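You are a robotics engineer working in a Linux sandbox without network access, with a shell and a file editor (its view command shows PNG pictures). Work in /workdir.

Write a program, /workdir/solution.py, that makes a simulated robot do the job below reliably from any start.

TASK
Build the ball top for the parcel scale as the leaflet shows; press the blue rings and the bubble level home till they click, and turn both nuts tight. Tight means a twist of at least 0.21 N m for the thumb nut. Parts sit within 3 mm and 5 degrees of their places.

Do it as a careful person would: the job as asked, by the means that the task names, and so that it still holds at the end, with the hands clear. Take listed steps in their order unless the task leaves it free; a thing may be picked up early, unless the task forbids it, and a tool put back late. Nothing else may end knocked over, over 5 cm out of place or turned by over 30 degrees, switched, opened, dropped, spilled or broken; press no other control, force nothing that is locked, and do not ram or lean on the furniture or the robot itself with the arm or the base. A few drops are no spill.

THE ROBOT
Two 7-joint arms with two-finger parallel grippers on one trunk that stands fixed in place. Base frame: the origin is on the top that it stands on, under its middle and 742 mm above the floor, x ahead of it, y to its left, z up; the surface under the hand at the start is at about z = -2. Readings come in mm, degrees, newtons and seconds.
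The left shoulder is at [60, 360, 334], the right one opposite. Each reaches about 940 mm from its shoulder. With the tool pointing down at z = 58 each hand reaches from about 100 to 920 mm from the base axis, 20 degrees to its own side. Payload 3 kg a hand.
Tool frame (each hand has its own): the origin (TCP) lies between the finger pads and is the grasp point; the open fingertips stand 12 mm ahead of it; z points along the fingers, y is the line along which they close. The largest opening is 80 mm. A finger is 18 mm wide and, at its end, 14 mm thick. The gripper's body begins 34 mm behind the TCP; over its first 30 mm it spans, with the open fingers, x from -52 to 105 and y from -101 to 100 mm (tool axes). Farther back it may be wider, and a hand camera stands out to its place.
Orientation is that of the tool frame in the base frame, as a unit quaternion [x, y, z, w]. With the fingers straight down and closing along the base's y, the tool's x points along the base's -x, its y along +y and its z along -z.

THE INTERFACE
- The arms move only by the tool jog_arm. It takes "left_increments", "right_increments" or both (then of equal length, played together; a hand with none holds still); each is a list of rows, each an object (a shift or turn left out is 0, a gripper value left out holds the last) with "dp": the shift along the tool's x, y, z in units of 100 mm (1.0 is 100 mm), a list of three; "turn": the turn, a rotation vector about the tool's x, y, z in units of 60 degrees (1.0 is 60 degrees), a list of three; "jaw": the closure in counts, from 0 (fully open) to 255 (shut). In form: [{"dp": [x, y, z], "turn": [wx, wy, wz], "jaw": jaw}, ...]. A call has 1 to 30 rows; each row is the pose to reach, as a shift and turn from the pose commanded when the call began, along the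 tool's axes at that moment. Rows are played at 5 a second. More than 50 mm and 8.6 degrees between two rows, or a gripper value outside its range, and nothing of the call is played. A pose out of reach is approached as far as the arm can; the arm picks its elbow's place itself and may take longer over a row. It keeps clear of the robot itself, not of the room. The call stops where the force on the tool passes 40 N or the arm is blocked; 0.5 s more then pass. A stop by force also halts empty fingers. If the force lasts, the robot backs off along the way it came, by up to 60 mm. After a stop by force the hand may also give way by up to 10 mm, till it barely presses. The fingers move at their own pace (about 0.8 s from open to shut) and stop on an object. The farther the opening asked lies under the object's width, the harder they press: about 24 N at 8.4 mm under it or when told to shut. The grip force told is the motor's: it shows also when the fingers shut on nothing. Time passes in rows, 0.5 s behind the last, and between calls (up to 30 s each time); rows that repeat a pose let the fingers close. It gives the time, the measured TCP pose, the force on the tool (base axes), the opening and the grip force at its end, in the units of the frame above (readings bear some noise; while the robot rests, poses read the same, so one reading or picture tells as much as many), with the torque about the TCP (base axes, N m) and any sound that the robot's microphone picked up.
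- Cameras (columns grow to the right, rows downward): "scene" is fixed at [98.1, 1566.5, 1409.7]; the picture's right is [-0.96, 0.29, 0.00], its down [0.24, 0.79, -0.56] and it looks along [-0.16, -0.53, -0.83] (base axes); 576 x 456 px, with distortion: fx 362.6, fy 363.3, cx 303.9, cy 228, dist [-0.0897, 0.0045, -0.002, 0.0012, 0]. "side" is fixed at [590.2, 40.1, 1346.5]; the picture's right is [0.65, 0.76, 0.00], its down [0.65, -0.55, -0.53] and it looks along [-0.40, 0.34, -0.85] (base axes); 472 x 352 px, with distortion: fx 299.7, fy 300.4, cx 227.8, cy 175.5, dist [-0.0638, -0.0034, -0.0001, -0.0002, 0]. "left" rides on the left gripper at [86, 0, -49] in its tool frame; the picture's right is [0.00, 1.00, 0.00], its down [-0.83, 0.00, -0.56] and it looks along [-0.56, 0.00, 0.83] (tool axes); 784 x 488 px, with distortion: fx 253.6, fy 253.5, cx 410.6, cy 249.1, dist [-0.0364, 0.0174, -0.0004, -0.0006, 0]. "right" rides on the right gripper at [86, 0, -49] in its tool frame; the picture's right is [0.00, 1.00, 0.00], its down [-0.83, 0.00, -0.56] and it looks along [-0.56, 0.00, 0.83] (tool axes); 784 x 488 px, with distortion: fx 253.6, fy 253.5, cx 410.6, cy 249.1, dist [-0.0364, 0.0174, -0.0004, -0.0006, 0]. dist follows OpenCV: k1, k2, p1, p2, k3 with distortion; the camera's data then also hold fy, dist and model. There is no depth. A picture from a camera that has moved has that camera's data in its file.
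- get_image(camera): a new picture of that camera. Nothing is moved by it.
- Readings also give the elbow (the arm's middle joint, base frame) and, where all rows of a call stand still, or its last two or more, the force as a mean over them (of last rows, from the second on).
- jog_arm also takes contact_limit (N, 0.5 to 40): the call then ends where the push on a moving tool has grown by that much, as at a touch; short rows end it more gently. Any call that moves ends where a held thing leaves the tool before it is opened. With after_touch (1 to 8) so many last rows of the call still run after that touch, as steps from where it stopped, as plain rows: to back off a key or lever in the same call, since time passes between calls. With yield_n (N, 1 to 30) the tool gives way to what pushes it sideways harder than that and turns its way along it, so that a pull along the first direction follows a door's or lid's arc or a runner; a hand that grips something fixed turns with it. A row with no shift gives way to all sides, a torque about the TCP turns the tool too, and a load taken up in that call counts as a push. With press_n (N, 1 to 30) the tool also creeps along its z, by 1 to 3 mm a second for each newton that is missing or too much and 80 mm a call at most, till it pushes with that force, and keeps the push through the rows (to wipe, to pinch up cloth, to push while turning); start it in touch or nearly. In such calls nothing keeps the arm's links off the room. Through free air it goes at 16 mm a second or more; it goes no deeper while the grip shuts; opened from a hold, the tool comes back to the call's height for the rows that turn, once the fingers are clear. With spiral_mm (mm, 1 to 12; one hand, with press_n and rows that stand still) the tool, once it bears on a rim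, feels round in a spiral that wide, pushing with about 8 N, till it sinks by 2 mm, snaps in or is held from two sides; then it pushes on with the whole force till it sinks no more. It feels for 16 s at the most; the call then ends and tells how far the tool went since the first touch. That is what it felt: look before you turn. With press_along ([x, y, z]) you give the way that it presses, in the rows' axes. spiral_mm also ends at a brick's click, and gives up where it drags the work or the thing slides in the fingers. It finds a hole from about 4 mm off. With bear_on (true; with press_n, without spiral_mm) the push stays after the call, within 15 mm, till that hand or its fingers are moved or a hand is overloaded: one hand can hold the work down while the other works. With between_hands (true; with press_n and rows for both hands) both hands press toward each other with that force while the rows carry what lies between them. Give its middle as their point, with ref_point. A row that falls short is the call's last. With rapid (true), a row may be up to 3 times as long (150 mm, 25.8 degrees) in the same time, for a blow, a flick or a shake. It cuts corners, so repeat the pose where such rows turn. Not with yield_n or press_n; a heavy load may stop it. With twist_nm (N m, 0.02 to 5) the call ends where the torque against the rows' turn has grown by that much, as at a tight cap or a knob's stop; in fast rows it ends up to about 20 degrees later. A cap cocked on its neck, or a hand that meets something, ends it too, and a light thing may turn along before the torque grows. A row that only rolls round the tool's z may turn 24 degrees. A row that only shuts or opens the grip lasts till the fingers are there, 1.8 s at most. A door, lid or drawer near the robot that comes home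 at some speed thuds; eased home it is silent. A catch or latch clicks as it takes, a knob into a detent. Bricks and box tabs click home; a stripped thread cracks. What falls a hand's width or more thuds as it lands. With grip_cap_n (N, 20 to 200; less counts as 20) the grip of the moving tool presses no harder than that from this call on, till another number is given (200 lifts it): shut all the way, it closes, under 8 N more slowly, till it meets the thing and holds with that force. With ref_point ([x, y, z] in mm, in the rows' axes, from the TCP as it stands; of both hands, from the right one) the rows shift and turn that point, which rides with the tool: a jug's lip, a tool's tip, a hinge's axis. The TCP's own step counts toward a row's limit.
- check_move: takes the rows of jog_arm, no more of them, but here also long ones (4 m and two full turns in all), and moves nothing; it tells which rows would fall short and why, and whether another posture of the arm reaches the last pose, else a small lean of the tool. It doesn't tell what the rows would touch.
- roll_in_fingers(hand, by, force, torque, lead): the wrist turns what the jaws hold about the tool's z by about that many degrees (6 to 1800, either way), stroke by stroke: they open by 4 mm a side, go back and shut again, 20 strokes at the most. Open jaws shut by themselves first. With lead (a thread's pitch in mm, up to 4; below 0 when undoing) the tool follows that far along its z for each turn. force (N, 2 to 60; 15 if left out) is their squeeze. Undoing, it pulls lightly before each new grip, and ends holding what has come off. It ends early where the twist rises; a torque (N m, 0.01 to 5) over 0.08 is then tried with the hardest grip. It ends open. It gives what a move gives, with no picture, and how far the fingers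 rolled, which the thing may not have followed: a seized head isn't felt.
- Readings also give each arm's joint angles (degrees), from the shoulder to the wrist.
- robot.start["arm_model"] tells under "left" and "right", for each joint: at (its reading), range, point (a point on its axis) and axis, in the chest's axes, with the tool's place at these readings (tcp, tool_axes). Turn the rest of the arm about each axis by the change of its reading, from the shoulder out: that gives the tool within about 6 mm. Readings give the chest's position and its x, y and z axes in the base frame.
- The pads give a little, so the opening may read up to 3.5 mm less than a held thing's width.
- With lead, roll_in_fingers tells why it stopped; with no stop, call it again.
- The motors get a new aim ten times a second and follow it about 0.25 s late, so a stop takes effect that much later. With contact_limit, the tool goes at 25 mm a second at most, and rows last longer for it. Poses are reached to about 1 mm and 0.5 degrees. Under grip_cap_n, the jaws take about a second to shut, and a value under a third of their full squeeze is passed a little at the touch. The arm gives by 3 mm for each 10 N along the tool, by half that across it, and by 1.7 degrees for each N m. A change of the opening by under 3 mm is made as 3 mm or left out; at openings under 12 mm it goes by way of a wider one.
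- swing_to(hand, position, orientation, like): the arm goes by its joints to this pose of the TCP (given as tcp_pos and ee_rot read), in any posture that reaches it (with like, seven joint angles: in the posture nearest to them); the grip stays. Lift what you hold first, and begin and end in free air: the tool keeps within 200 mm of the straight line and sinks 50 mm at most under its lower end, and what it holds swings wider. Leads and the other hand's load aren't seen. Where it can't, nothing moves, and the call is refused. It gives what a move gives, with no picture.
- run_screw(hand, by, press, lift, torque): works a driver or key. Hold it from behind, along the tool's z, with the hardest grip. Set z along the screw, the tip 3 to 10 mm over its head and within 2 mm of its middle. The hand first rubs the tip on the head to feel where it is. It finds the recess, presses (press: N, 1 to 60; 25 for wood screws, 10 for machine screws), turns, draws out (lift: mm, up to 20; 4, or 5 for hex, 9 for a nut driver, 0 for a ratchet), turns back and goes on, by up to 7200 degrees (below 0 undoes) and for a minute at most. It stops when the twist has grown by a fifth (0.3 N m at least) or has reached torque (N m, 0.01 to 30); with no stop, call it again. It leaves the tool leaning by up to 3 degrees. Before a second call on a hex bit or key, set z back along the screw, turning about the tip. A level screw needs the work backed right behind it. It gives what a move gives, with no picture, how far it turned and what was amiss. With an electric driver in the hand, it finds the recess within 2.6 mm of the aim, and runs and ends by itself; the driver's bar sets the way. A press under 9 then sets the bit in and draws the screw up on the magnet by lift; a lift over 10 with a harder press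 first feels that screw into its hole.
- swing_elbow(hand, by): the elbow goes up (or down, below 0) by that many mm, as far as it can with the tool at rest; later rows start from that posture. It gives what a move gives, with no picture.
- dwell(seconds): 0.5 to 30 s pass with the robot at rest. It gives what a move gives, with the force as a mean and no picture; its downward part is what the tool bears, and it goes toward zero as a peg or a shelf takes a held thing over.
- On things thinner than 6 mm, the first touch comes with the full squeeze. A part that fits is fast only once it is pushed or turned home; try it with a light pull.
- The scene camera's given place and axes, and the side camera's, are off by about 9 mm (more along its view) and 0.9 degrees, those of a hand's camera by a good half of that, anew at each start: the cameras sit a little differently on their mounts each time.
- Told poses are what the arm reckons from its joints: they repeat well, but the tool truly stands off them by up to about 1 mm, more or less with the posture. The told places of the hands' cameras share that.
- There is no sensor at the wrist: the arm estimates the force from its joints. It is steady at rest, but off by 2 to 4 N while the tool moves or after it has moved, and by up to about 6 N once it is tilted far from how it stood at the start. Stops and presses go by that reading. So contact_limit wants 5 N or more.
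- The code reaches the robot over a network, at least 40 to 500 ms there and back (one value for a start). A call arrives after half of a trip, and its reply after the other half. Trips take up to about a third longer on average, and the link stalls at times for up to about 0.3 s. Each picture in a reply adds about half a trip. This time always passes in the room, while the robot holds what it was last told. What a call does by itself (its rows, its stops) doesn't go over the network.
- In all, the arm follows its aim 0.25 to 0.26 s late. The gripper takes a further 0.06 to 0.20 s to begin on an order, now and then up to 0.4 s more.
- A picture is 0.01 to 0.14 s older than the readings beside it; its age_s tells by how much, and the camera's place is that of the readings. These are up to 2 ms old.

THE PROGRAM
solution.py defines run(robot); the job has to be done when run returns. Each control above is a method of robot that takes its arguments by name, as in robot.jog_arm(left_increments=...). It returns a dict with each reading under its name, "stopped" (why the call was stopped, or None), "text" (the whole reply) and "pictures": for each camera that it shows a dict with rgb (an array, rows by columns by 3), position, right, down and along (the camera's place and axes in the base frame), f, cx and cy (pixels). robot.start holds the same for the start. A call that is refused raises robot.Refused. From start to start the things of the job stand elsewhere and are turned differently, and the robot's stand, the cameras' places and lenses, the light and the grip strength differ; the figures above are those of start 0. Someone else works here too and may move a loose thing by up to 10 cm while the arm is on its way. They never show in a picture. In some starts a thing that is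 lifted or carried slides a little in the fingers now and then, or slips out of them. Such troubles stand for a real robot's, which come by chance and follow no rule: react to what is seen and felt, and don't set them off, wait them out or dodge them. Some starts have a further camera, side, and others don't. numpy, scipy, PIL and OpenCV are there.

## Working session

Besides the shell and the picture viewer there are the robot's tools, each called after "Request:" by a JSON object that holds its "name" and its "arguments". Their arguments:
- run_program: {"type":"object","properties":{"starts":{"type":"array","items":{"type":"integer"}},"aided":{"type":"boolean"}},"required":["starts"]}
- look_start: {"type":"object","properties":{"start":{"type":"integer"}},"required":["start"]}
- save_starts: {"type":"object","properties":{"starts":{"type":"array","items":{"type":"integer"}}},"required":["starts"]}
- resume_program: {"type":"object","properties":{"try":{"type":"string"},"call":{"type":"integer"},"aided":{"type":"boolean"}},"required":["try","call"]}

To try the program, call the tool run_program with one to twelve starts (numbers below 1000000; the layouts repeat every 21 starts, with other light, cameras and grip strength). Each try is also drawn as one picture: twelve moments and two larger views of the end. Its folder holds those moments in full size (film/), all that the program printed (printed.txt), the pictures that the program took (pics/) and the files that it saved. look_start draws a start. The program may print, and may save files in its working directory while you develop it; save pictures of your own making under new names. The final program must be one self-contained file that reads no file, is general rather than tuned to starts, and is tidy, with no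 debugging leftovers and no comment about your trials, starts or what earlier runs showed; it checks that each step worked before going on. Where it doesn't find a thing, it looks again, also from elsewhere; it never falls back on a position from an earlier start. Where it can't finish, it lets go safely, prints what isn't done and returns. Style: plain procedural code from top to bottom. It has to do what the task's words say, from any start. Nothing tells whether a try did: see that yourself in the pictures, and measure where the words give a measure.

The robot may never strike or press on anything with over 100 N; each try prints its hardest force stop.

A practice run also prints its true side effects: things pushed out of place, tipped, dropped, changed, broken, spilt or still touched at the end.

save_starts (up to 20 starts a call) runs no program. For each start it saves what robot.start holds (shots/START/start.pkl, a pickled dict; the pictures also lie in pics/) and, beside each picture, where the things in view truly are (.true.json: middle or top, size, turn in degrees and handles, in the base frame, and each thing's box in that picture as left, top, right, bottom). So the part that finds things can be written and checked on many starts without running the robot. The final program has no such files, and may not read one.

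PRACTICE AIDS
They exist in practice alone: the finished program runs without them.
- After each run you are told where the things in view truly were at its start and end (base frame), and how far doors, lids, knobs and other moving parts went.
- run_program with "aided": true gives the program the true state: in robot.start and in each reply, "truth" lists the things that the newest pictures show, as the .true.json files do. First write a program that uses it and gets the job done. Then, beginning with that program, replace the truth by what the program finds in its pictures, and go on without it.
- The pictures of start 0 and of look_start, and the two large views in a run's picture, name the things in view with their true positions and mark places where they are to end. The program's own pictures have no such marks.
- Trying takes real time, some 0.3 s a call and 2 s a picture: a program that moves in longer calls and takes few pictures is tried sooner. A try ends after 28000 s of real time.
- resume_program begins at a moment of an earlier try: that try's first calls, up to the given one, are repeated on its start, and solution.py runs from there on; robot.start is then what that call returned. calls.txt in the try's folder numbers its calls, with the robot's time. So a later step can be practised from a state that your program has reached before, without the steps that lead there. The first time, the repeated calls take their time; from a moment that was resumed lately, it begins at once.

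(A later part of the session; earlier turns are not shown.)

```bash
cd /workdir && cat src/30_motion.py src/40_camera.py src/55_room.py
```

```text
# ---------------------------------------------------------------- motion

def jaw_counts(opening):
    return int(np.clip(round(255 * (1 - opening / 80)), 0, 255))


def play(w, hand, rows, **options):
    """Plays rows, keeps track of the commanded pose and tells whether they all ran."""
    place, axes = w.aim[hand]
    w.reading = w.robot.jog_arm(**{hand + "_increments": rows}, **options)
    w.clicked |= any(sound in str(w.reading.get("heard")) for sound in ("snap", "click"))
    whole = not w.reading["stopped"] and "out of reach" not in w.reading["text"]
    shift = axes @ np.array(rows[-1].get("dp", (0, 0, 0))) * 100
    if whole and "press_n" not in options:
        w.aim[hand] = place + shift, axes @ turn(np.array(rows[-1].get("turn", (0, 0, 0))) * 60)
    elif "on the row's line" in w.reading["text"] and "twist_nm" not in options:
        w.aim[hand] = place + unit(shift) * (unit(shift) @ (pose_of(w, hand)[0] - place)), axes
    else:
        w.aim[hand] = pose_of(w, hand)
    return whole


def move(w, hand, place, axes=None, speed=150.0, opening=None, **options):
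    """Goes straight to a pose, at a speed in mm a second."""
    while True:
        start, start_axes = w.aim[hand]
        shift = start_axes.T @ (place - start)
        twist = np.zeros(3) if axes is None else turn_vector(start_axes.T @ axes)
        count = int(max(np.linalg.norm(shift) * 5 / speed, np.linalg.norm(twist) / 8)) + 1
        rows = [{"dp": (shift * k / count / 100).tolist(), "turn": (twist * k / count / 60).tolist()}
                for k in range(1, min(count, 30) + 1)]
        if opening is not None:
            rows[0]["jaw"] = jaw_counts(opening)
        whole = play(w, hand, rows, **options)
        if count <= 30 or not whole:
            return whole


def shift_by(w, hand, shift, **options):
    return move(w, hand, w.aim[hand][0] + shift, **options)


def steer(w, hand, place, axes, **options):
    """Like move, but makes up for how far the tool now stands off its commanded pose."""
    (aimed, aimed_axes), (told, told_axes) = w.aim[hand], pose_of(w, hand)
    return move(w, hand, place + aimed - told, aimed_axes @ told_axes.T @ axes, **options)


def set_opening(w, hand, opening):
    play(w, hand, [{"jaw": jaw_counts(opening)}])
    return w.reading[hand + "_opening"]


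def swing_leg(w, hand, joints, splits=3):
    """Swings straight to a posture, in shorter legs if the robot refuses; tells whether the tool got there."""
    origins, frames = link_frames(hand, joints)
    try:
        w.reading = w.robot.swing_to(hand=hand, position=origins[0, 6].tolist(), like=joints.tolist(),
                                     orientation=Rotation.from_matrix(frames[0, 6]).as_quat().tolist())
    except w.robot.Refused:
        halves = (joints_of(w, hand) + joints) / 2, joints
        return splits > 0 and all(swing_leg(w, hand, stop, splits - 1) for stop in halves)
    w.aim[hand] = pose_of(w, hand) if w.reading["stopped"] else (origins[0, 6], frames[0, 6])
    return not w.reading["stopped"]


def swing(w, hand, goal):
    """Swings the arm, with whatever it holds, to a posture; tells whether it got there."""
    for attempt in range(4):
        outline = np.vstack([hand_outline(w.reading[hand + "_opening"]), w.load[hand]])
        way = find_way(w, hand, goal, outline, detour=attempt > 1)
        if way is None:
            w.dead_ends[hand].append(goal)
            return False
        for stop, joints in enumerate(way, 1):
            if not swing_leg(w, hand, joints):
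                break
            if stop == len(way):
                return True
            planned, taken = link_frames(hand, [joints, joints_of(w, hand)])[0]
            if np.abs(planned - taken).max() > 60:
                break
        if w.reading["stopped"]:
            return False
    return False


def park(w, hand):
    posture = rest_posture(w, hand)
    return np.abs(joints_of(w, hand) - posture).max() < 15 or swing(w, hand, posture)


def look_at(w, hand, spot, height, yaw, slant=12.0):
    """Takes a picture of a spot on the bench from that height, facing about along yaw; None if out of reach."""
    options = [(yaw + a, s) for a in (0, 20, -20, 45, -45, 80, -80, 125, -125, 180) for s in (slant, 0, 22, 36)]
    axes = np.array([tool_axes(y, CAMERA_SLANT - 8 - s) for y, s in options])
    sight = np.array([turn([0, 0, y]) @ [np.tan(np.radians(s)), 0, -1] for y, s in options])
    places = np.array([spot[0], spot[1], w.bench]) - height * sight - axes @ CAMERA_IN_TOOL
    usable = np.flatnonzero(hand_room(w, places, axes, np.vstack([hand_outline(80), w.load[hand]])) >= 4)
    if not len(usable):
        return None
    index, joints = find_postures(w, hand, places[usable], axes[usable], seeds=6)
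    cost = rate_postures(w, hand, joints)[1]
    cost += (np.abs(np.array(options) - [yaw, slant]) @ [1 / 30, 1 / 12])[usable[index]]
    for k in np.argsort(cost)[:min(4, np.isfinite(cost).sum())]:
        if swing(w, hand, joints[k]):
            return take_picture(w, hand)
    return None


# ---------------------------------------------------------------- cameras

def take_picture(w, hand):
    return make_view(w, hand, w.robot.get_image(camera=hand)["pictures"][hand])


def told_camera(picture):
    axes = np.array([picture["right"], picture["down"], picture["along"]]).T
    return np.array(picture["position"], float), Rotation.from_matrix(axes).as_matrix()


def told_bracket(w, hand):
    """The camera's place and axes in the tool frame, as the robot tells them."""
    (place, axes), (tcp, tool) = told_camera(w.reading["pictures"][hand]), pose_of(w, hand)
    return (place - tcp) @ tool, tool.T @ axes


def make_view(w, hand, picture):
    """An undistorted, colour-balanced picture with its camera's data."""
    (place, axes), (offset, slant) = told_camera(picture), w.bracket[hand]
    lens = np.array([[picture["f"], 0, picture["cx"]], [0, picture.get("fy", picture["f"]), picture["cy"]], [0, 0, 1]])
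    view = SimpleNamespace(hand=hand, tool=(place - axes @ slant.T @ offset, axes @ slant.T), bracket=(offset, slant),
                           mount=w.mount[hand], lens=lens, joints=joints_of(w, hand),
                           opening=w.reading[hand + "_opening"])
    rgb = np.asarray(picture["rgb"])[..., :3].astype(np.float32)
    source = cv2.initUndistortRectifyMap(lens, np.array(picture.get("dist", np.zeros(5)), float), None, lens,
                                         rgb.shape[1::-1], cv2.CV_32FC2)[0]
    rgb = sample(cv2.GaussianBlur(rgb, (0, 0), 0.7), source, cv2.INTER_CUBIC)
    inside = sample(np.ones(rgb.shape[:2]), source, cv2.INTER_NEAREST)
    view.inside = cv2.erode(np.uint8(inside), np.ones((7, 7)), borderValue=0)
    mask_robot(view)
    mask_tall_things(w, view)
    seen = rgb[::4, ::4][view.clear[::4, ::4] >= min(view.clear.mean() > 0.05, 1)] + 1
    bright = seen[seen.sum(1) >= np.median(seen.sum(1))]
    cast = np.median(bright / bright.mean(1, keepdims=True), 0)
    view.rgb = np.float16(np.maximum(rgb, 0) * np.float32(135 / np.median(bright) / cast))
    return view


def coarse_rays(view):
    """The directions in which every fourth pixel looks."""
    rows, columns = np.indices(view.inside.shape)[:, 2::4, 2::4]
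    return unit(np.stack([columns, rows, 0 * rows + 1], -1) @ (camera_pose(view)[1] @ np.linalg.inv(view.lens)).T)


def without(mask, hidden):
    return mask * (cv2.resize(hidden.astype(np.float32), mask.shape[::-1]) == 0)


def mask_robot(view):
    """Marks the pixels that the fingers, the palm and the arm cover."""
    slack, view.uncovered = 1.5 if view.mount.any() else 7.0, view.inside.copy()
    blocks = [[(17 + slack, y, z) for y in (-110, 110) for z in (-33 + slack, -50)]]
    for side in (1, -1):
        for section in ([(1, 14, 12), (1, 15, -11)], [(6, 15, -9), (10, 29, -34)]):
            blocks.append([(x, side * (view.opening / 2 + y), z + slack) for x in (-10, 10)
                           for inner, outer, z in section for y in (inner - slack, outer + slack)])
    for block in blocks:
        corners = project(view, view.tool[0] + np.array(block) @ view.tool[1].T)
        cv2.fillConvexPoly(view.uncovered, cv2.convexHull(np.rint(corners).astype(np.int32)), 0)
    spheres = arm_spheres(view.hand, *link_frames(view.hand, view.joints))[0] - camera_pose(view)[0]
    grazing = np.sqrt(np.maximum((spheres ** 2).sum(1) - (SPHERES[:, 4] + 8) ** 2, 0))
    view.uncovered = without(view.uncovered, (coarse_rays(view) @ spheres.T > grazing)[..., :FIRST_WRIST_SPHERE].any(2))


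def mask_tall_things(w, view):
    """Marks the pixels that have a clear sight of the bench."""
    eye, rays = camera_pose(view)[0], coarse_rays(view)
    run, hidden = rays[..., :2] / np.maximum(-rays[..., 2:], 0.05), rays[..., 2] > -0.1
    for height in np.arange(50, min(eye[2] - w.bench, w.tall.max()), 10):
        hidden |= w.tall[cells(eye[:2] + run * (eye[2] - w.bench - height))] > height
    view.clear = without(view.uncovered, hidden)


def camera_pose(view, mount=None):
    """The camera's true place and axes: the told ones, corrected by the mount's shift and its turn about the TCP."""
    mount = view.mount if mount is None else mount
    axes = view.tool[1] @ turn(mount[3:])
    return view.tool[0] + view.tool[1] @ mount[:3] + axes @ view.bracket[0], axes @ view.bracket[1]


def project(view, points, mount=None):
    place, axes = camera_pose(view, mount)
    rays = (points - place) @ axes @ view.lens.T
    return rays[..., :2] / np.maximum(rays[..., 2:], 1e-3)


def sample(image, pixels, interpolation=cv2.INTER_LINEAR):
    """The image's values at a two-dimensional array of pixels; 0 outside."""
    return cv2.remap(np.float32(image), np.float32(pixels), None, interpolation)


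def warp(image, matrix, size):
    return cv2.warpPerspective(np.float32(image), matrix, size, flags=cv2.WARP_INVERSE_MAP | cv2.INTER_LINEAR)


def make_chart(middle, reach, step):
    """A square grid over the bench; rows run along x and columns along y."""
    ticks = np.arange(-round(reach / step), round(reach / step) + 1) * step
    return SimpleNamespace(points=middle[:2] + np.stack(np.meshgrid(ticks, ticks, indexing="ij"), -1), step=step)


def flatten(view, chart, z, image=None):
    """The picture, or an image made from it, laid flat on a chart at height z, and how well it shows each cell."""
    place, axes = camera_pose(view)
    corner = np.append(chart.points[0, 0], z) - place
    matrix = view.lens @ axes.T @ np.array([[0, chart.step, 0], [chart.step, 0, 0], corner]).T
    rgb, clear = (warp(layer, matrix, chart.points.shape[:2]) for layer in (view.rgb if image is None else image, view.clear))
    ticks = np.arange(len(rgb)) * chart.step
    square = (corner[0] + ticks)[:, None] ** 2 + (corner[1] + ticks) ** 2 + corner[2] ** 2
    return rgb, (cv2.erode(clear, np.ones((3, 3))) > 0.99) * ((300 * corner[2] / square) ** 2).astype(np.float32)


def edge_field(rgb, faintest):
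    """Edges as complex numbers: the size is up to 1, the angle is twice that of the edge's normal."""
    slope = cv2.Sobel(rgb, -1, 0, 1, scale=1 / 8) + 1j * cv2.Sobel(rgb, -1, 1, 0, scale=1 / 8)
    field = (slope * slope).sum(-1) / 3
    return field / (np.abs(field) + faintest ** 2)


def as_planes(numbers):
    return np.stack([numbers.real, numbers.imag], -1).astype(np.float32)


def blend(views, chart, z, faintest=2.5):
    """The mean colour and mean edges of several pictures; only what lies at height z comes out sharp."""
    colour = edges = 0
    total = 1e-6
    for view in views:
        rgb, weight = flatten(view, chart, z)
        colour, total = colour + rgb * weight[..., None], total + weight
        edges = edges + edge_field(rgb, faintest) * weight
    return colour / total[..., None], edges / total, total


def circle_score(edges, chart, radius):
    """For each cell, how much of a circle round it runs along edges, up to 1."""
    offsets = make_chart(np.zeros(2), radius + 2 * chart.step, chart.step).points @ [1, 1j]
    band = np.exp(-((np.abs(offsets) - radius) / (0.8 * chart.step)) ** 2)
    kernel = band / band.sum() * np.exp(2j * np.angle(offsets))
    return cv2.filter2D(edges.real.copy(), -1, kernel.real) + cv2.filter2D(edges.imag.copy(), -1, kernel.imag)


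def band_mean(values, chart, inner, outer):
    """For each cell, the mean of the values between two radii round it."""
    distance = np.linalg.norm(make_chart(np.zeros(2), outer + chart.step, chart.step).points, axis=2)
    band = ((distance >= inner) & (distance <= outer)).astype(np.float32)
    return cv2.filter2D(values.astype(np.float32), -1, band / band.sum())


def peaks(score, chart, apart, count):
    """The best maxima of a score that lie well apart, as places and values."""
    score, points, places, values = score.copy(), chart.points[:len(score), :len(score)], [], []
    for _ in range(count):
        best = np.unravel_index(score.argmax(), score.shape)
        window = tuple(slice(max(k - int(apart / chart.step), 0), k + int(apart / chart.step) + 1) for k in best)
        places.append(points[window][score[window] >= score[best] - 0.03].mean(0))
        values.append(score[best])
        score[window] = -1
    return np.array(places), np.array(values)


def circle(middle, radius, count=40):
    """Points on a level circle, each with its tangent."""
    angle = np.arange(count) * 2 * np.pi / count
    cos, sin = np.cos(angle), np.sin(angle)
    return np.stack([middle + radius * np.c_[cos, sin, 0 * cos], np.c_[-sin, cos, 0 * cos]], 1)


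def line(start, end, count):
    """Points on a straight edge, each with its tangent."""
    points = np.linspace(start, end, 2 * count + 1)[1::2]
    return np.stack([points, np.broadcast_to(unit(np.subtract(end, start)), points.shape)], 1)


def rectangle(half, z, counts):
    corners = np.c_[np.multiply(half, [(1, 1), (-1, 1), (-1, -1), (1, -1)]), np.full(4, z)]
    return np.vstack([line(corners[i - 1], corners[i], counts[1 - i % 2]) for i in range(4)])


def facing(contour, eye):
    """How squarely the upright wall at each point of a level contour faces the eye; below 0 it faces away."""
    return (unit(eye - contour[:, 0]) * np.cross(contour[:, 1], UP)).sum(1)


def pose_axes(pose):
    """The axes of a thing's pose (x, y, z, yaw, tilt)."""
    return turn([0, 0, pose[3]]) @ turn([0, pose[4], 0])


def placed(contour, pose):
    return contour @ pose_axes(pose).T + [pose[:3], np.zeros(3)]


def eye_of(view, pose):
    """Where the camera is in a thing's own frame."""
    return (camera_pose(view)[0] - pose[:3]) @ pose_axes(pose)


def find_edges(view, contour, reach):
    """For each point of a contour, the nearest clear edge across it: its pixel, its normal and a weight."""
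    pixels = project(view, contour[:, 0])
    along = unit(project(view, contour[:, 0] + 0.1 * contour[:, 1]) - pixels)
    across, steps = along[:, ::-1] * [-1, 1], np.arange(-reach - 1, reach + 1.1, 0.5)
    probes = pixels[:, None] + steps[:, None] * across[:, None]
    rgb = np.float32(view.rgb)
    profile = sum(sample(rgb, probes + k * along[:, None], cv2.INTER_CUBIC) for k in (-1, 0, 1)) / 3
    slope = np.sqrt(((profile[:, 2:] - profile[:, :-2]) ** 2).mean(2))
    before, here, after, steps = slope[:, :-2], slope[:, 1:-1], slope[:, 2:], steps[2:-2]
    best = np.argmax(here * np.exp(-0.5 * (steps / reach) ** 2) * (here >= before) * (here >= after), 1)
    before, here, after = (a[np.arange(len(best)), best] for a in (before, here, after))
    offset = steps[best] + 0.25 * np.clip((before - after) / (before - 2 * here + after - 1e-6), -1, 1)
    seen = sample(view.clear, probes).min(1) > 0.99
    weight = seen * (here >= np.maximum(before, after)) * np.clip((here - 1.2) / 4, 0, 1)
    return SimpleNamespace(pixels=pixels + offset[:, None] * across, across=across, weight=weight, seen=seen,
                           offset=offset, reach=reach)


def misfit(view, points, edges, mount=None):
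    """How far the points lie off their edges, in pixels, with the far ones played down."""
    off, scale = ((project(view, points, mount) - edges.pixels) * edges.across).sum(1), max(edges.reach / 6, 0.4)
    return edges.weight * scale * np.sign(off) * np.sqrt(np.log1p((off / scale) ** 2))


def fit_pose(views, contour_of, pose, spread, reaches, calibrate=False):
    """Fits a thing's pose, known to about spread, to the edges in pictures; with calibrate, their mount's turn too.

    Gives the pose and the share of the thing's contour that then lies on edges.
    """
    mount, start = views[0].mount, np.concatenate([pose, np.zeros(3 * calibrate)])
    guess = np.concatenate([pose, mount[3:]])[:len(start)]
    spread = np.concatenate([spread, [MOUNT_TURN] * 3])[:len(start)]

    def errors(x):
        tried = np.concatenate([mount[:3], x[5:]]) if calibrate else None
        return np.concatenate([misfit(view, placed(contour, x)[:, 0], found, tried)
                               for view, contour, found in zip(views, contours, edges)] + [2 * (x - start) / spread])

    for reach in reaches:
        contours = [contour_of(eye_of(view, guess)) for view in views]
        edges = [find_edges(view, placed(contour, guess), reach) for view, contour in zip(views, contours)]
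        guess = least_squares(errors, guess, max_nfev=20).x
        if calibrate:
            mount[3:] = guess[5:]
    edges = [find_edges(view, placed(contour, guess), 2) for view, contour in zip(views, contours)]
    met = sum(((found.weight > 0.1) & (np.abs(found.offset) < 1)).sum() for found in edges)
    return guess[:5], met / max(sum(found.seen.sum() for found in edges), 0.2 * len(contours[0]))


def best_shift(views, contour_of, pose, shifts, spread):
    """The pose, of those shifted so, whose contour runs best along the pictures' edges, and how well it does."""
    score = -0.05 * np.log1p(((shifts / spread) ** 2).sum(1))
    for view in views:
        points, tangents = placed(contour_of(eye_of(view, pose)), pose).transpose(1, 0, 2)
        along = unit(project(view, points + 0.1 * tangents) - project(view, points)) @ [1j, 1]
        edges = as_planes(edge_field(np.float32(view.rgb), 3.0) * view.clear)
        met = [(sample(edges, project(view, points + batch[:, None])) * as_planes(-along ** 2)).sum(2).mean(1)
               for batch in np.array_split(shifts, 8)]
        score += np.concatenate(met) / len(views)
    return np.concatenate([pose[:3] + shifts[score.argmax()], pose[3:]]), score.max()


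def shift_grid(*reaches, step=0.5):
    return np.stack(np.meshgrid(*(np.arange(-r, r + step / 2, step) for r in reaches)), -1).reshape(-1, 3)


def measure_mount(views):
    """Finds the camera's shift on its mount from the dark blocks of the wide open fingers."""
    blocks = np.vstack([line(*np.multiply(edge, (1, side, 1)), 7) for edge in BLOCK_EDGES for side in (1, -1)])
    rgb = np.median([view.rgb for view in views[::len(views) // 12 + 1]], 0)
    steady = SimpleNamespace(**{**vars(views[0]), "tool": (np.zeros(3), np.eye(3)), "clear": views[0].inside})
    steady.rgb, shifts = np.clip(rgb, 45, 80), shift_grid(12, 12, 22, step=1) @ steady.bracket[1].T
    pose = best_shift([steady], lambda eye: blocks, np.zeros(5), shifts, 20)[0]
    steady.rgb = rgb
    steady.mount[:3] -= fit_pose([steady], lambda eye: blocks, pose, (9, 9, 9, 0.01, 0.01), (4, 2, 2))[0][:3]
    for view in views:
        mask_robot(view)


# ---------------------------------------------------------------- the room

def stereo_points(w, first, second):
    """Points on the edges in the room that two pictures agree on."""
    eye, other_eye = camera_pose(first)[0], camera_pose(second)[0]
    base, right, span = np.linalg.norm(other_eye - eye), unit(other_eye - eye), 160
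    down = unit(np.cross(right, UP))
    lens = np.array([[250, 0, 500 + span], [0, 250, 500], [0, 0, 1]])
    to_rays = np.array([right, down, np.cross(right, down)]).T @ np.linalg.inv(lens)
    least = 250 * base / (eye[2] - w.bench + 40)
    pair = []
    for view, slide in ((first, 0), (second, least)):
        matrix = view.lens @ camera_pose(view)[1].T @ to_rays @ [[1, 0, -slide], [0, 1, 0], [0, 0, 1]]
        pair.append(warp(np.dstack([view.rgb, cv2.erode(view.uncovered, np.ones((5, 5)))]), matrix, (1000 + span, 1000)))
    left, top, width, height = cv2.boundingRect(np.uint8(pair[0][:, span:, 3] > 0.99))
    one, two = (image[top:top + height, left:left + span + width] for image in pair)
    matcher = cv2.StereoSGBM_create(0, span, 3, P1=216, P2=1300, disp12MaxDiff=1, preFilterCap=63, uniquenessRatio=12,
                                    speckleWindowSize=40, speckleRange=1, mode=cv2.STEREO_SGBM_MODE_HH4)
    strips = zip(*(np.array_split(np.uint8(np.minimum(image[..., :3], 255)), 4) for image in (one, two)))
    slides = np.vstack([matcher.compute(*strip) for strip in strips]) / 16
    rows, columns = np.indices(slides.shape)
    two = sample(two, np.stack([columns - slides, rows], -1))
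    good = (slides > 0) & (one[..., 3] * two[..., 3] > 0.99) & (cv2.blur(np.abs(one - two).sum(2), (3, 3)) < 30)
    across, along = (np.abs(cv2.Sobel(one, -1, *order, scale=1 / 8)).max(2) for order in ((1, 0), (0, 1)))
    slope = np.hypot(across, along)
    good &= (across > 3) & (across > 0.4 * slope) & (slope > 0.8 * cv2.dilate(slope, np.ones((5, 5))))
    rays = np.c_[columns[good] + left, rows[good] + top, np.ones(good.sum())] @ to_rays.T
    return eye + rays * (250 * base / (least + slides[good]))[:, None]


def count_votes(clouds):
    """For each point of the clouds, how many of them have a point in the same small cube."""
    keys = [np.floor(cloud / 6 + 1000).astype(np.int64) @ [1, 2000, 4000000] for cloud in clouds]
    cubes, counts = np.unique(np.concatenate([np.unique(key) for key in keys]), return_counts=True)
    return counts[np.searchsorted(cubes, np.concatenate(keys))]


def find_boards(w, points):
    """A height map of the large leaning boards among the points, each as a clean plane."""
    boards, spots, points = np.zeros(MAP_SHAPE, np.float32), map_points(), points - w.bench * UP
    points = points[points[:, 2] > 60]
    taken = np.zeros(MAP_SHAPE, np.uint8)
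    taken[cells(points)] = 1
    labels, stats = cv2.connectedComponentsWithStats(grow(1 - grow(1 - grow(taken, 15), 30), 24))[1:3]
    for label in 1 + np.flatnonzero(stats[1:, cv2.CC_STAT_AREA] * CELL ** 2 > 10000):
        own = points[labels[cells(points)] == label]
        flat, weight = np.c_[own[:, :2], np.ones(len(own))], np.ones(len(own))
        for scale in (30, 15, 8, 5, 5):
            plane = np.linalg.lstsq(flat * weight[:, None], own[:, 2] * weight, rcond=None)[0]
            weight = 1 / (1 + ((flat @ plane - own[:, 2]) / scale) ** 2)
        if np.mean(weight > 0.3) > 0.6:
            own, foot, height = own[weight > 0.3], unit([-plane[1], plane[0]]), spots @ plane[:2] + plane[2]
            ends, top = np.percentile(own[:, :2] @ foot, [0.3, 99.7]), np.percentile(own[:, 2], 99.95) + 5
            within = (spots @ foot > ends[0]) & (spots @ foot < ends[1]) & (height > -4) & (height < top + 60)
            boards[within] = np.maximum(boards, np.clip(height, 4, top))[within]
    return boards


def find_wall(w, views, points):
    """The wall's normal and distance: the edge where it meets the bench, or else the line behind all points."""
    chart = make_chart(w.platter, 750, CELL)
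    edges = blend(views, chart, w.bench, faintest=2.0)[1]
    taken = np.zeros(MAP_SHAPE, np.float32)
    taken[cells(points)] = 1
    things = map_points()[(taken > 0) & (cv2.blur(taken, (5, 5)) > 0.2)] - w.platter[:2]
    lines = []
    for angle in np.radians(w.ahead + np.arange(-15, 15.1, 0.25)):
        normal = np.array([np.cos(angle), np.sin(angle)])
        hindmost = np.sort(things @ normal)[-15:][0]
        band = np.rint(((chart.points - w.platter[:2]) @ normal - hindmost) / CELL).astype(int) + 4
        near = (band >= 0) & (band < 45)
        length = np.bincount(band[near], np.maximum((edges[near] * np.exp(-2j * angle)).real - 0.2, 0), 45) * CELL
        if length.max() > 60:
            lines.append((length.max(), hindmost + (length.argmax() - 4) * CELL, normal))
        else:
            lines.append((-hindmost, hindmost, normal))
    w.dbg, depth, normal = max(lines, key=lambda found: found[0])
    return normal, depth + normal @ w.platter[:2]


def map_room(w, views):
    """Makes a height map of all that stands on the bench, and of the wall behind it."""
    eyes = [camera_pose(view)[0] for view in views]
    clouds = [stereo_points(w, views[i], views[j]) for i in range(len(views)) for j in range(i)
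              if 50 < np.linalg.norm(eyes[i] - eyes[j]) < 130 + 0.22 * eyes[i][2] and abs(eyes[i][2] - eyes[j][2]) < 80]
    clouds = [c[(c[:, 2] > w.bench - 8) & (np.linalg.norm(c[:, :2] - w.platter[:2], axis=1) < 900)] for c in clouds]
    points, votes = np.vstack(clouds), count_votes(clouds)
    w.tall = find_boards(w, points[votes >= 2])
    points = points[votes >= np.where(points[:, 2] > w.bench + 40, 4, 3)]
    for hand in SIDE:
        points = points[np.linalg.norm((points - shoulder(hand))[:, :2], axis=1) > 75 + 0.4 * points[:, 2]]
    w.room = np.zeros(MAP_SHAPE, np.float32)
    np.maximum.at(w.room, cells(points), points[:, 2] - w.bench)
    w.room = np.where(grow(w.tall, 9) > 0, w.tall, w.room)
    for view in views:
        mask_tall_things(w, view)
    w.wall = find_wall(w, views, points)
    w.room[map_points() @ w.wall[0] > w.wall[1]] = WALL_HEIGHT


def find_platter(w):
    """Looks over the bench from close to each shoulder till the platter shows; gives that picture."""
    for hand in SIDE:
        park(w, OTHER[hand])
        for height, distance, slant in ((HIGH_SURVEY, 400, 12), (470, 520, 22), (470, 300, 0)):
            for bearing in np.array([0, -40, 40]) * SIDE[hand]:
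                spot = shoulder(hand) + turn([0, 0, bearing]) @ [distance, 0, 0]
                view = look_at(w, hand, spot, height, bearing, slant)
                w.platter = view and spot_platter(w, view)
                if w.platter is not None:
                    return view
    return None


def look_round(w, hand, spots, height):
    views = []
    for x, y, yaw, slant in spots:
        spot = w.platter[:3] + turn([0, 0, w.ahead]) @ [x, y, 0]
        if np.linalg.norm(spot - shoulder(hand)) > 130:
            views.append(look_at(w, hand, spot, height, w.ahead + yaw, slant))
    return [view for view in views if view]


def look_closely(w):
    """Pictures of all the bench round the platter, and into the gaps beside the leaflet."""
    views = look_round(w, w.main, LOW_SPOTS, LOW_SURVEY)
    for side in (-1, 1):
        views += look_round(w, w.main, np.array(GAP_SPOTS) * [1, side, side, 1], LOW_SURVEY + 70)
    return views


def measure_room(w, views):
    measure_mount(views)
    w.platter = fit_platter(w, views, w.platter, (20, 20, 20, 20, 0.001), calibrate=True)[0]
    w.bench = w.platter[2] - PLATTER_TOP
    map_room(w, views)


def survey(w):
    """Finds the platter, the bench's height, the camera's mount and what is in the way; gives the closer pictures."""
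    set_obstacles(w, np.full(MAP_SHAPE, TALLEST_THING))
    for hand in SIDE:
        measure_mount([make_view(w, hand, w.reading["pictures"][hand])])
    for hand in SIDE:
        shift_by(w, hand, max(TALLEST_THING + 50 - w.aim[hand][0][2], 0) * UP)
        park(w, hand)
    first = find_platter(w)
    if not first:
        raise Unfinished("the platter wasn't found")
    w.main, askew = first.hand, 45 + 15 * SIDE[first.hand]
    w.ahead = (w.platter[3] + askew) % 90 - askew
    behind = (map_points() - w.platter[:2]) @ turn([0, 0, w.ahead])[:2, 0] > 270
    set_obstacles(w, np.where(behind, WALL_HEIGHT, TALLEST_THING))
    high = [first] + look_round(w, w.main, HIGH_SPOTS, HIGH_SURVEY)
    measure_room(w, high)
    set_obstacles(w, np.maximum(grow(w.room, 15) + 15, 120))
    low = look_closely(w)
    measure_room(w, high + low)
    return low
```

```bash
cd /workdir && cat src/60_parts.py src/70_pick.py
```

```text
# ---------------------------------------------------------------- finding the parts

def ramp(values, none, full):
    return np.clip((values - none) / (full - none), 0, 1)


def glint_score(views, chart, z):
    """How steadily a small bright glint shows at height z; a ball has one from every side."""
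    score, total = 0, 0.05
    for view in views:
        size = 2 * int(2600 / (camera_pose(view)[0][2] - z)) + 3
        grey = np.float32(view.rgb).min(2)
        glint = cv2.morphologyEx(grey, cv2.MORPH_TOPHAT, np.ones((size, size)))
        glint, weight = flatten(view, chart, z, ramp(glint, 15, 50) * ramp(grey, 120, 170))
        near = cv2.dilate(glint, cv2.getStructuringElement(cv2.MORPH_ELLIPSE, (5, 5)))
        body = band_mean(flatten(view, chart, z, grey)[0], chart, 5, 9)
        alone = ramp(band_mean(glint, chart, 8, 14), 0.35, 0.1) * ramp(body, 175, 150) * ramp(body, 55, 80)
        score, total = score + weight * near * alone, total + weight
    return cv2.GaussianBlur(score / total, (0, 0), 1.2)


def part_score(w, kind, views, chart, base):
    """For each cell, from 0 to 1, how much it looks as if a round part stood there on that base height."""
    if kind == "ball":
        return np.max([glint_score(views, chart, base + z) for z in (19, 25)], 0)
    colour, edges, _ = blend(views, chart, base + KINDS[kind].height)
    grey = colour.mean(2) + 8
    red, green, blue = np.moveaxis(colour, 2, 0) / grey
    plain = ramp(np.ptp(colour, axis=2) / grey, 0.4, 0.2)
    if kind == "ring":
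        tint = ramp(blue - red, 0.15, 0.4)
        shape = np.minimum(circle_score(edges, chart, 11.3), circle_score(edges, chart, 20))
        return shape * band_mean(tint, chart, 13, 18) * ramp(band_mean(tint, chart, 0, 5), 1.0, 0.7)
    if kind == "nut":
        face = band_mean(grey, chart, 5, 11)
        dark = ramp(face / band_mean(grey, chart, 18, 23), 0.85, 0.65)
        even = ramp(band_mean(grey ** 2, chart, 5, 11) / face ** 2, 1.04, 1.01)
        holed = ramp(band_mean(grey, chart, 0, 3) / face, 1.15, 1.0)
        return circle_score(edges, chart, 14.3) * dark * even * holed * band_mean(plain, chart, 0, 12)
    if kind == "level":
        tint = ramp(green - blue, 0.1, 0.25) * ramp(green - red, -0.05, 0.02)
        return band_mean(tint, chart, 2, 6) * (1 - band_mean(tint, chart, 11, 16))
    collar = np.minimum(circle_score(edges, chart, 13), circle_score(edges, chart, 16.5))
    flange = circle_score(blend(views, chart, base + 23)[1], chart, 19)
    metal = ramp(band_mean(grey, chart, 13.5, 16) / band_mean(grey, chart, 22, 26), 0.7, 0.9)
    return (collar + np.minimum(collar, flange)) / 1.5 * metal * band_mean(plain, chart, 0, 17) ** 3


def bar_poses(w, views, chart):
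    """The poses of long orange patches of the bar's size, each with a score."""
    colour = blend(views, chart, w.bench + 20)[0]
    red, green, blue = np.moveaxis(colour, 2, 0) / (colour.mean(2) + 8)
    orange = cv2.morphologyEx(np.uint8((red - blue > 0.6) & (green - blue > 0.15)), cv2.MORPH_CLOSE, np.ones((5, 5)))
    for outline in cv2.findContours(orange.T.copy(), cv2.RETR_EXTERNAL, cv2.CHAIN_APPROX_NONE)[0]:
        middle, sides, yaw = cv2.minAreaRect(outline)
        score = 1 - abs(max(sides) * chart.step - 2 * BAR_HALF) / 60 - abs(min(sides) * chart.step - 25) / 50
        middle = chart.points[0, 0] + np.array(middle) * chart.step
        yield np.array([*middle, w.bench, yaw + 90 * (sides[0] < sides[1]), 0]), score


def part_contour(kind, eye):
    """The edges of a part that show from the eye, in the part's own frame."""
    if kind == "bar":
        top, foot = (rectangle((BAR_HALF, 10), z, (30, 12)) for z in (26, 0))
        return np.vstack([top[np.abs(facing(top, eye) - 0.1) > 0.1], foot[facing(foot, eye) > 0.05]]
                         + [circle((x, 0, 26), 3.5, 16) for x in (-BAR_HOLE, BAR_HOLE)])
    if kind == "ball":
        sight = unit(eye - 12.5 * UP)
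        across = unit(np.cross(sight, [1, 0, 0]))
        return circle((0, 0, 0), 12.55) @ np.array([across, np.cross(sight, across), sight]) + [12.5 * UP, 0 * UP]
    rims = [(circle((0, 0, z), radius, int(8 + 2 * radius)), half) for radius, z, half in KINDS[kind].rims]
    return np.vstack([rim[half * facing(rim, eye) >= 0.25 * (half > 0)] for rim, half in rims])


def fit_part(kind, views, pose, spread, reaches):
    return fit_pose(views, lambda eye: part_contour(kind, eye), pose, spread, reaches)


def likeliest_shift(kind, views, pose, shifts, spread):
    return best_shift(views, lambda eye: part_contour(kind, eye), pose, shifts, spread)


def footprint(kind, pose, points, margin=0.0):
    """Which of the points on the bench a part covers."""
    local = np.abs((points - pose[:2]) @ turn([0, 0, pose[3]])[:2, :2])
    if kind == "bar":
        return (local < [BAR_HALF + margin, KINDS[kind].radius + margin]).all(-1)
    return np.hypot(local[..., 0], local[..., 1]) < KINDS[kind].radius + margin


def spot_parts(w, kind, views, chart, count, free=1.0):
    """The likeliest poses of a kind of part on a chart, each with its score."""
    if kind == "bar":
        return sorted(bar_poses(w, views, chart), key=lambda found: -found[1])[:count]
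    places, scores = peaks(part_score(w, kind, views, chart, w.bench) * free, chart, 1.4 * KINDS[kind].radius, count)
    return [(np.array([*place, w.bench, 0, 0]), score) for place, score in zip(places, scores)]


def ball_rise(views, pose):
    """How far a ball lies over its supposed base, from where the lines of sight through its glint meet."""
    chart, normal, pull = make_chart(pose, 10, 0.5), 0.01 * np.eye(3), np.zeros(3)
    for view in views:
        rgb, weight = flatten(view, chart, pose[2] + GLINT_HEIGHT)
        grey = rgb.min(2).ravel()
        glint = np.average(chart.points.reshape(-1, 2), 0, np.maximum(2 * grey - grey.max() - np.median(grey), 1e-9))
        sight = unit(camera_pose(view)[0] - pose[:3])
        across = weight.min() * (np.eye(3) - np.outer(sight, sight))
        normal, pull = normal + across, pull + across[:, :2] @ (glint - pose[:2])
    return np.clip(np.linalg.solve(normal, pull)[2], 0, 9)


def measure_part(kind, views, pose):
    """A part's pose from the pictures that show it best; a ball may lie up on its tray."""
    chart = make_chart(pose, 20, 1.25)
    near = sorted(views, key=lambda view: -flatten(view, chart, pose[2])[1].mean())[:8]
    if kind == "ball":
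        return likeliest_shift(kind, near, pose + [0, 0, ball_rise(near, pose), 0, 0], shift_grid(6, 6, 0), 5)[0]
    return fit_part(kind, near[:5], pose, (4, 4, 1, 6, 0.01), (3, 2, 2))[0]


def list_parts(w, views, middle, reach):
    """Renews the list of the loose parts round a place from several pictures."""
    chart = make_chart(middle, reach + 25, 1.25)
    free = ~platter_footprint(w, chart.points, 8) & (w.room[cells(chart.points)] < 70)
    free &= np.abs(chart.points - middle[:2]).max(2) < reach
    for x, y, z, radius in FIXED_SPHERES[FIXED_SPHERES[:, 2] < 50]:
        free &= np.linalg.norm(chart.points - [x, y], axis=2) > radius
    w.parts = [part for part in w.parts if np.abs(part.pose[:2] - middle[:2]).max() > reach - 100 * (part.kind == "bar")]
    for part in w.parts + w.rejects:
        free &= ~footprint(part.kind, part.pose, chart.points, 5)
    for kind in ("bar", "ring", "level", "nut", "cup", "ball"):
        wanted = len(KINDS[kind].spots) - sum(part.kind == kind for part in w.parts + w.built)
        for pose, score in spot_parts(w, kind, views, chart, wanted, free) if wanted > 0 else ():
            if score > 0.45:
                w.parts.append(SimpleNamespace(kind=kind, pose=measure_part(kind, views, pose), score=score, misses=0))
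                free &= ~footprint(kind, pose, chart.points, 5)


def note_obstacles(w, but=None):
    """Renews the height map from the room, the platter and all the parts but one."""
    heights, points = w.room.copy(), map_points()
    heights[platter_footprint(w, points, 1)] = PLATTER_TOP
    for x, y, length, width, rounding, top in BODY_BLOCKS:
        heights[np.linalg.norm((np.abs(points - [x, y]) - [length, width]).clip(0), axis=2) < rounding] = top - w.bench
    for stud in STUDS:
        heights[np.linalg.norm(points - on_platter(w, stud)[:2], axis=2) < 5] = STUD_TOP
    for part in w.built:
        part.pose = seat_pose(w, part.kind, part.spot)
    for part in w.parts + w.built:
        if part is not but:
            covered = footprint(part.kind, part.pose, points, 1)
            heights[covered] = np.maximum(heights[covered], part.pose[2] - w.bench + KINDS[part.kind].height)
    set_obstacles(w, heights)


# ---------------------------------------------------------------- picking up

def make_hold(kind, hand, pose, tool):
    """How a part at that pose lies in a hand at that pose."""
    return SimpleNamespace(kind=kind, hand=hand, offset=(pose[:3] - tool[0]) @ tool[1], axes=tool[1].T @ pose_axes(pose))


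def held_pose(hold, tool):
    along = (tool[1] @ hold.axes)[:, 0]
    return np.array([*(tool[0] + tool[1] @ hold.offset), heading(along), -np.degrees(np.arcsin(along[2]))])


def tool_for(hold, base, yaw):
    """The tool's pose that has the held part upright with its base at that place."""
    axes = turn([0, 0, yaw]) @ hold.axes.T
    return base - axes @ hold.offset, axes


def tip_depth(axes):
    """How far the fingers' lowest corner lies under the TCP."""
    return FINGERTIP * abs(axes[2, 2]) + 9 * abs(axes[2, 0])


def base_height(w, hold):
    return held_pose(hold, pose_of(w, hold.hand))[2] - w.bench


def note_load(w, hold):
    kind = KINDS[hold.kind]
    middles = np.arange(-100, 101, 10) if hold.kind == "bar" else [0]
    outline = np.vstack([circle((x, 0, z), kind.radius + 2, 8)[:, 0] for x in middles for z in (0, kind.height)])
    w.load[hold.hand] = hold.offset + outline @ hold.axes.T


def release_height(hold):
    """How low the part's base is taken: to its seat, but a ball only till the fingertips are near the cup's rim."""
    place, axes = tool_for(hold, np.zeros(3), 0)
    return KINDS["ball"].entry + 3 - place[2] + tip_depth(axes) if hold.kind == "ball" else KINDS[hold.kind].seat


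def plan_setting(w, hold, spot):
    """From which side to bring a held part to its spot, or None."""
    yaws = np.arange(0, 360, 180 if hold.kind == "bar" else 10)
    base = on_platter(w, spot, release_height(hold))
    places, axes = map(np.array, zip(*(tool_for(hold, base, w.platter[3] + yaw) for yaw in yaws)))
    off_middle = np.linalg.norm((places + axes @ CAMERA_IN_TOOL - w.platter[:3])[:, :2], axis=1)
    plan = best_pose(w, hold.hand, places, axes, (off_middle / 150) ** 2, KINDS[hold.kind].width + 9,
                     KINDS[hold.kind].entry + HOVER - release_height(hold), unwound=hold.kind == "nut")
    if plan:
        plan.yaw = yaws[plan.index]
    return plan


def plan_grasp(w, part, hand, pitch):
    """The best way for a hand to grasp a part with that pitch, or None."""
    kind, bar, options = KINDS[part.kind], part.kind == "bar", []
    for yaw in part.pose[3] + np.arange(0, 360, 180 if bar else 10):
        axes = tool_axes(yaw, pitch)
        for slide in (0, 25, -25, 50, -50, 70, -70) if bar else (0,):
            for rise in (0, 3):
                offset = [slide, 0, kind.grip - FINGERTIP + tip_depth(axes) + rise]
                options.append((part.pose[:3] + turn([0, 0, yaw]) @ offset, axes, rise / 2 + abs(slide) / 12, yaw))
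    places, axes, costs, yaws = map(np.array, zip(*options))
    plan = best_pose(w, hand, places, axes, costs, 2 * kind.radius + 12, LIFT, sideways=True)
    if not plan or plan.cost > 4:
        narrow = best_pose(w, hand, places, axes, costs + 1.5, 2 * kind.radius + 6, LIFT, sideways=True)
        plan = min(filter(None, (plan, narrow)), key=lambda option: option.cost, default=None)
    if plan:
        plan.yaw = yaws[plan.index] - part.pose[3]
        plan.hold = make_hold(part.kind, hand, np.array([*part.pose[:3], yaws[plan.index], 0]), (plan.place, plan.axes))
    return plan


def choose_grasp(w, part, spot):
    """The best grasp of either hand; it is direct if the part can go to its spot without being put down first."""
    note_obstacles(w, but=part)
    best = None
    for hand in (w.main, OTHER[w.main]):
        for pitch in (0, 12, -12, 24, -24, -33, 36, 46, 56):
            extra = abs(pitch) / 3 + 6 * (hand != w.main)
            plan = None if best and best.cost < extra + 0.5 else plan_grasp(w, part, hand, pitch)
            if plan:
                setting = abs(pitch) <= KINDS[part.kind].lean and plan_setting(w, plan.hold, spot)
                plan.direct = bool(setting)
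                plan.cost += extra + (max(setting.cost - 4, 0) if setting else 8)
                best = plan if not best or plan.cost < best.cost else best
    note_obstacles(w)
    return best


def use_hand(w, hand):
    """Gets the other arm out of the way, and measures this hand's camera mount on the platter if that's still due."""
    park(w, OTHER[hand])
    if not w.mount[hand][3:].any():
        set_opening(w, hand, 80)
        bearing = heading(w.platter[:3] - shoulder(hand))
        views = [look_at(w, hand, w.platter, height, bearing + yaw, 22) for height, yaw in ((330, 0), (240, -30), (240, 30))]
        views = list(filter(None, views))
        if views:
            measure_mount(views)
            fit_platter(w, views, w.platter, (0.5, 0.5, 0.5, 0.1, 0.001), calibrate=True)


def spot_again(w, part, view):
    """The pose of a part in a close picture, or None if it isn't about where it was."""
    pose = part.pose
    if part.kind == "bar":
        pose = likeliest_shift("bar", [view], pose, shift_grid(5, 5, 0), 3)[0]
        pose, share = fit_part("bar", [view], pose, (3, 3, 1, 2, 0.01), (5, 3, 2))
        return pose if share > 0.6 else None
    score = part_score(w, part.kind, [view], make_chart(pose, 35, 1.25), pose[2])[22:35, 22:35].max()
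    pose, fit = likeliest_shift(part.kind, [view], pose, shift_grid(7, 7, 0), 0.5 if part.kind == "ball" else 3)
    if part.kind != "ball":
        pose = fit_part(part.kind, [view], pose, (2, 2, 0.5, 0.01, 0.01), (2, 2))[0]
    w.robot.note("   seen again", part.kind, round(score, 2), round(fit, 2), pose[:3] - part.pose[:3])
    return pose if fit + score / 4 > 0.33 else None


def feel_down(w, hand, depth, speed=12.0, force=6):
    """Lowers the hand slowly; tells whether it went all the way without meeting that force."""
    return shift_by(w, hand, -depth * UP, speed=speed, contact_limit=force)


def grip(w, hand):
    play(w, hand, [{"jaw": 255}] * 2)
    return w.reading[hand + "_opening"]


def holding(w, hold):
    return abs(w.reading[hold.hand + "_opening"] - KINDS[hold.kind].width) < 4 and "left the tool" not in w.reading["text"]


def let_go(w, hand, opening):
    play(w, hand, [{"jaw": jaw_counts(opening)}] * 3)
    w.load[hand] = np.zeros((0, 3))


def withdraw(w, plan, place):
    """Takes the hand out from a place along its planned retreat."""
    for shift in plan.retreat[[1, -1] if plan.retreat[:, :2].any() else [-1]]:
        move(w, plan.hand, place + shift, speed=80)


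def pick_up(w, part, grasp):
    """Looks at the part from close above, grasps it and lifts it; gives how it is held, or None."""
    hand = grasp.hand
    use_hand(w, hand)
    set_opening(w, hand, grasp.opening)
    pose = spot_again(w, part, take_picture(w, hand)) if swing(w, hand, grasp.joints) else None
    if pose is None:
        return None
    part.pose = pose
    place, axes = tool_for(grasp.hold, pose[:3], pose[3] + grasp.yaw)
    outline = place + hand_outline(grasp.opening) @ axes.T
    if grasp.retreat[:, :2].any():
        free = LIFT / 2 - 8
        move(w, hand, place + LIFT / 2 * UP, axes, speed=25, contact_limit=10)
    else:
        free = (np.maximum(w.hand_maps[2][cells(outline)], 27) + w.bench - outline[:, 2]).max()
        free = min(free + 5, LIFT - 10)
        move(w, hand, place + (free + 8) * UP, axes, speed=80)
    if not w.reading["stopped"] and steer(w, hand, place + free * UP, axes, speed=30):
        feel_down(w, hand, pose_of(w, hand)[0][2] - place[2], speed=16)
    if np.linalg.norm(pose_of(w, hand)[0] - place) > 4.5:
        w.dead_ends[hand].append(grasp.joints)
    else:
        if pose_of(w, hand)[0][2] < place[2] - 0.7:
            shift_by(w, hand, 1.2 * UP)
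        if grip(w, hand) > KINDS[part.kind].width + 4 and part.kind == "cup":
            let_go(w, hand, grasp.opening)
            shift_by(w, hand, 2.5 * UP)
            grip(w, hand)
        hold = make_hold(part.kind, hand, pose + [0, 0, 0, grasp.yaw, 0], pose_of(w, hand))
        hold.offset[1] = 0
        if holding(w, hold):
            w.parts = [other for other in w.parts if other is not part]
            note_load(w, hold)
            note_obstacles(w)
            withdraw(w, grasp, place)
            return hold if holding(w, hold) else None
        let_go(w, hand, grasp.opening)
    withdraw(w, grasp, place)
    return None


def setting_hand(w, kind, spot):
    """The hand that can best set a part of that kind on its spot, or None."""
    for pitch in (0, 12, -12, 24, -24):
        for hand in (w.main, OTHER[w.main]) if abs(pitch) <= KINDS[kind].lean else ():
            if plan_setting(w, make_hold(kind, hand, np.zeros(5), (KINDS[kind].grip * UP, tool_axes(0, pitch))), spot):
                return hand
    return None


def put_down(w, hold, taker):
    """Sets a held part on a free patch of the bench within easy reach of the taker; tells whether it did."""
    hand, kind = hold.hand, KINDS[hold.kind]
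    spots = make_chart(w.platter, 400, 25).points.reshape(-1, 2)
    spots = spots[spots @ w.wall[0] > w.front]
    spots = np.c_[spots, np.full(len(spots), w.bench + 1)]
    tools = [tool_for(hold, spots, yaw) for yaw in range(0, 360, 30)]
    places, axes = np.vstack([tool[0] for tool in tools]), np.repeat([tool[1] for tool in tools], len(spots), 0)
    costs = 4.0 * (len(MARGINS) - hand_room(w, places, axes, w.load[hand], below=0)) ** 2
    costs += w.random.random(len(places)) + np.linalg.norm(places - w.aim[hand][0], axis=1) / 150
    costs += sum(((np.linalg.norm(places - shoulder(each), axis=1) - 540) / 130) ** 2 for each in (hand, taker))
    plan = best_pose(w, hand, places, axes, np.where(costs < 30, costs, np.inf), kind.width + 9, LIFT)
    if not plan or not swing(w, hand, plan.joints):
        return False
    move(w, hand, plan.place + 15 * UP, plan.axes, speed=80)
    feel_down(w, hand, 20)
    if not holding(w, hold):
        return False
    pose = held_pose(hold, pose_of(w, hand))
    w.parts.append(SimpleNamespace(kind=hold.kind, pose=np.array([*pose[:2], w.bench, pose[3], 0]), score=2, misses=0))
    let_go(w, hand, kind.width + 9)
    withdraw(w, plan, plan.place)
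    note_obstacles(w)
    return True
```

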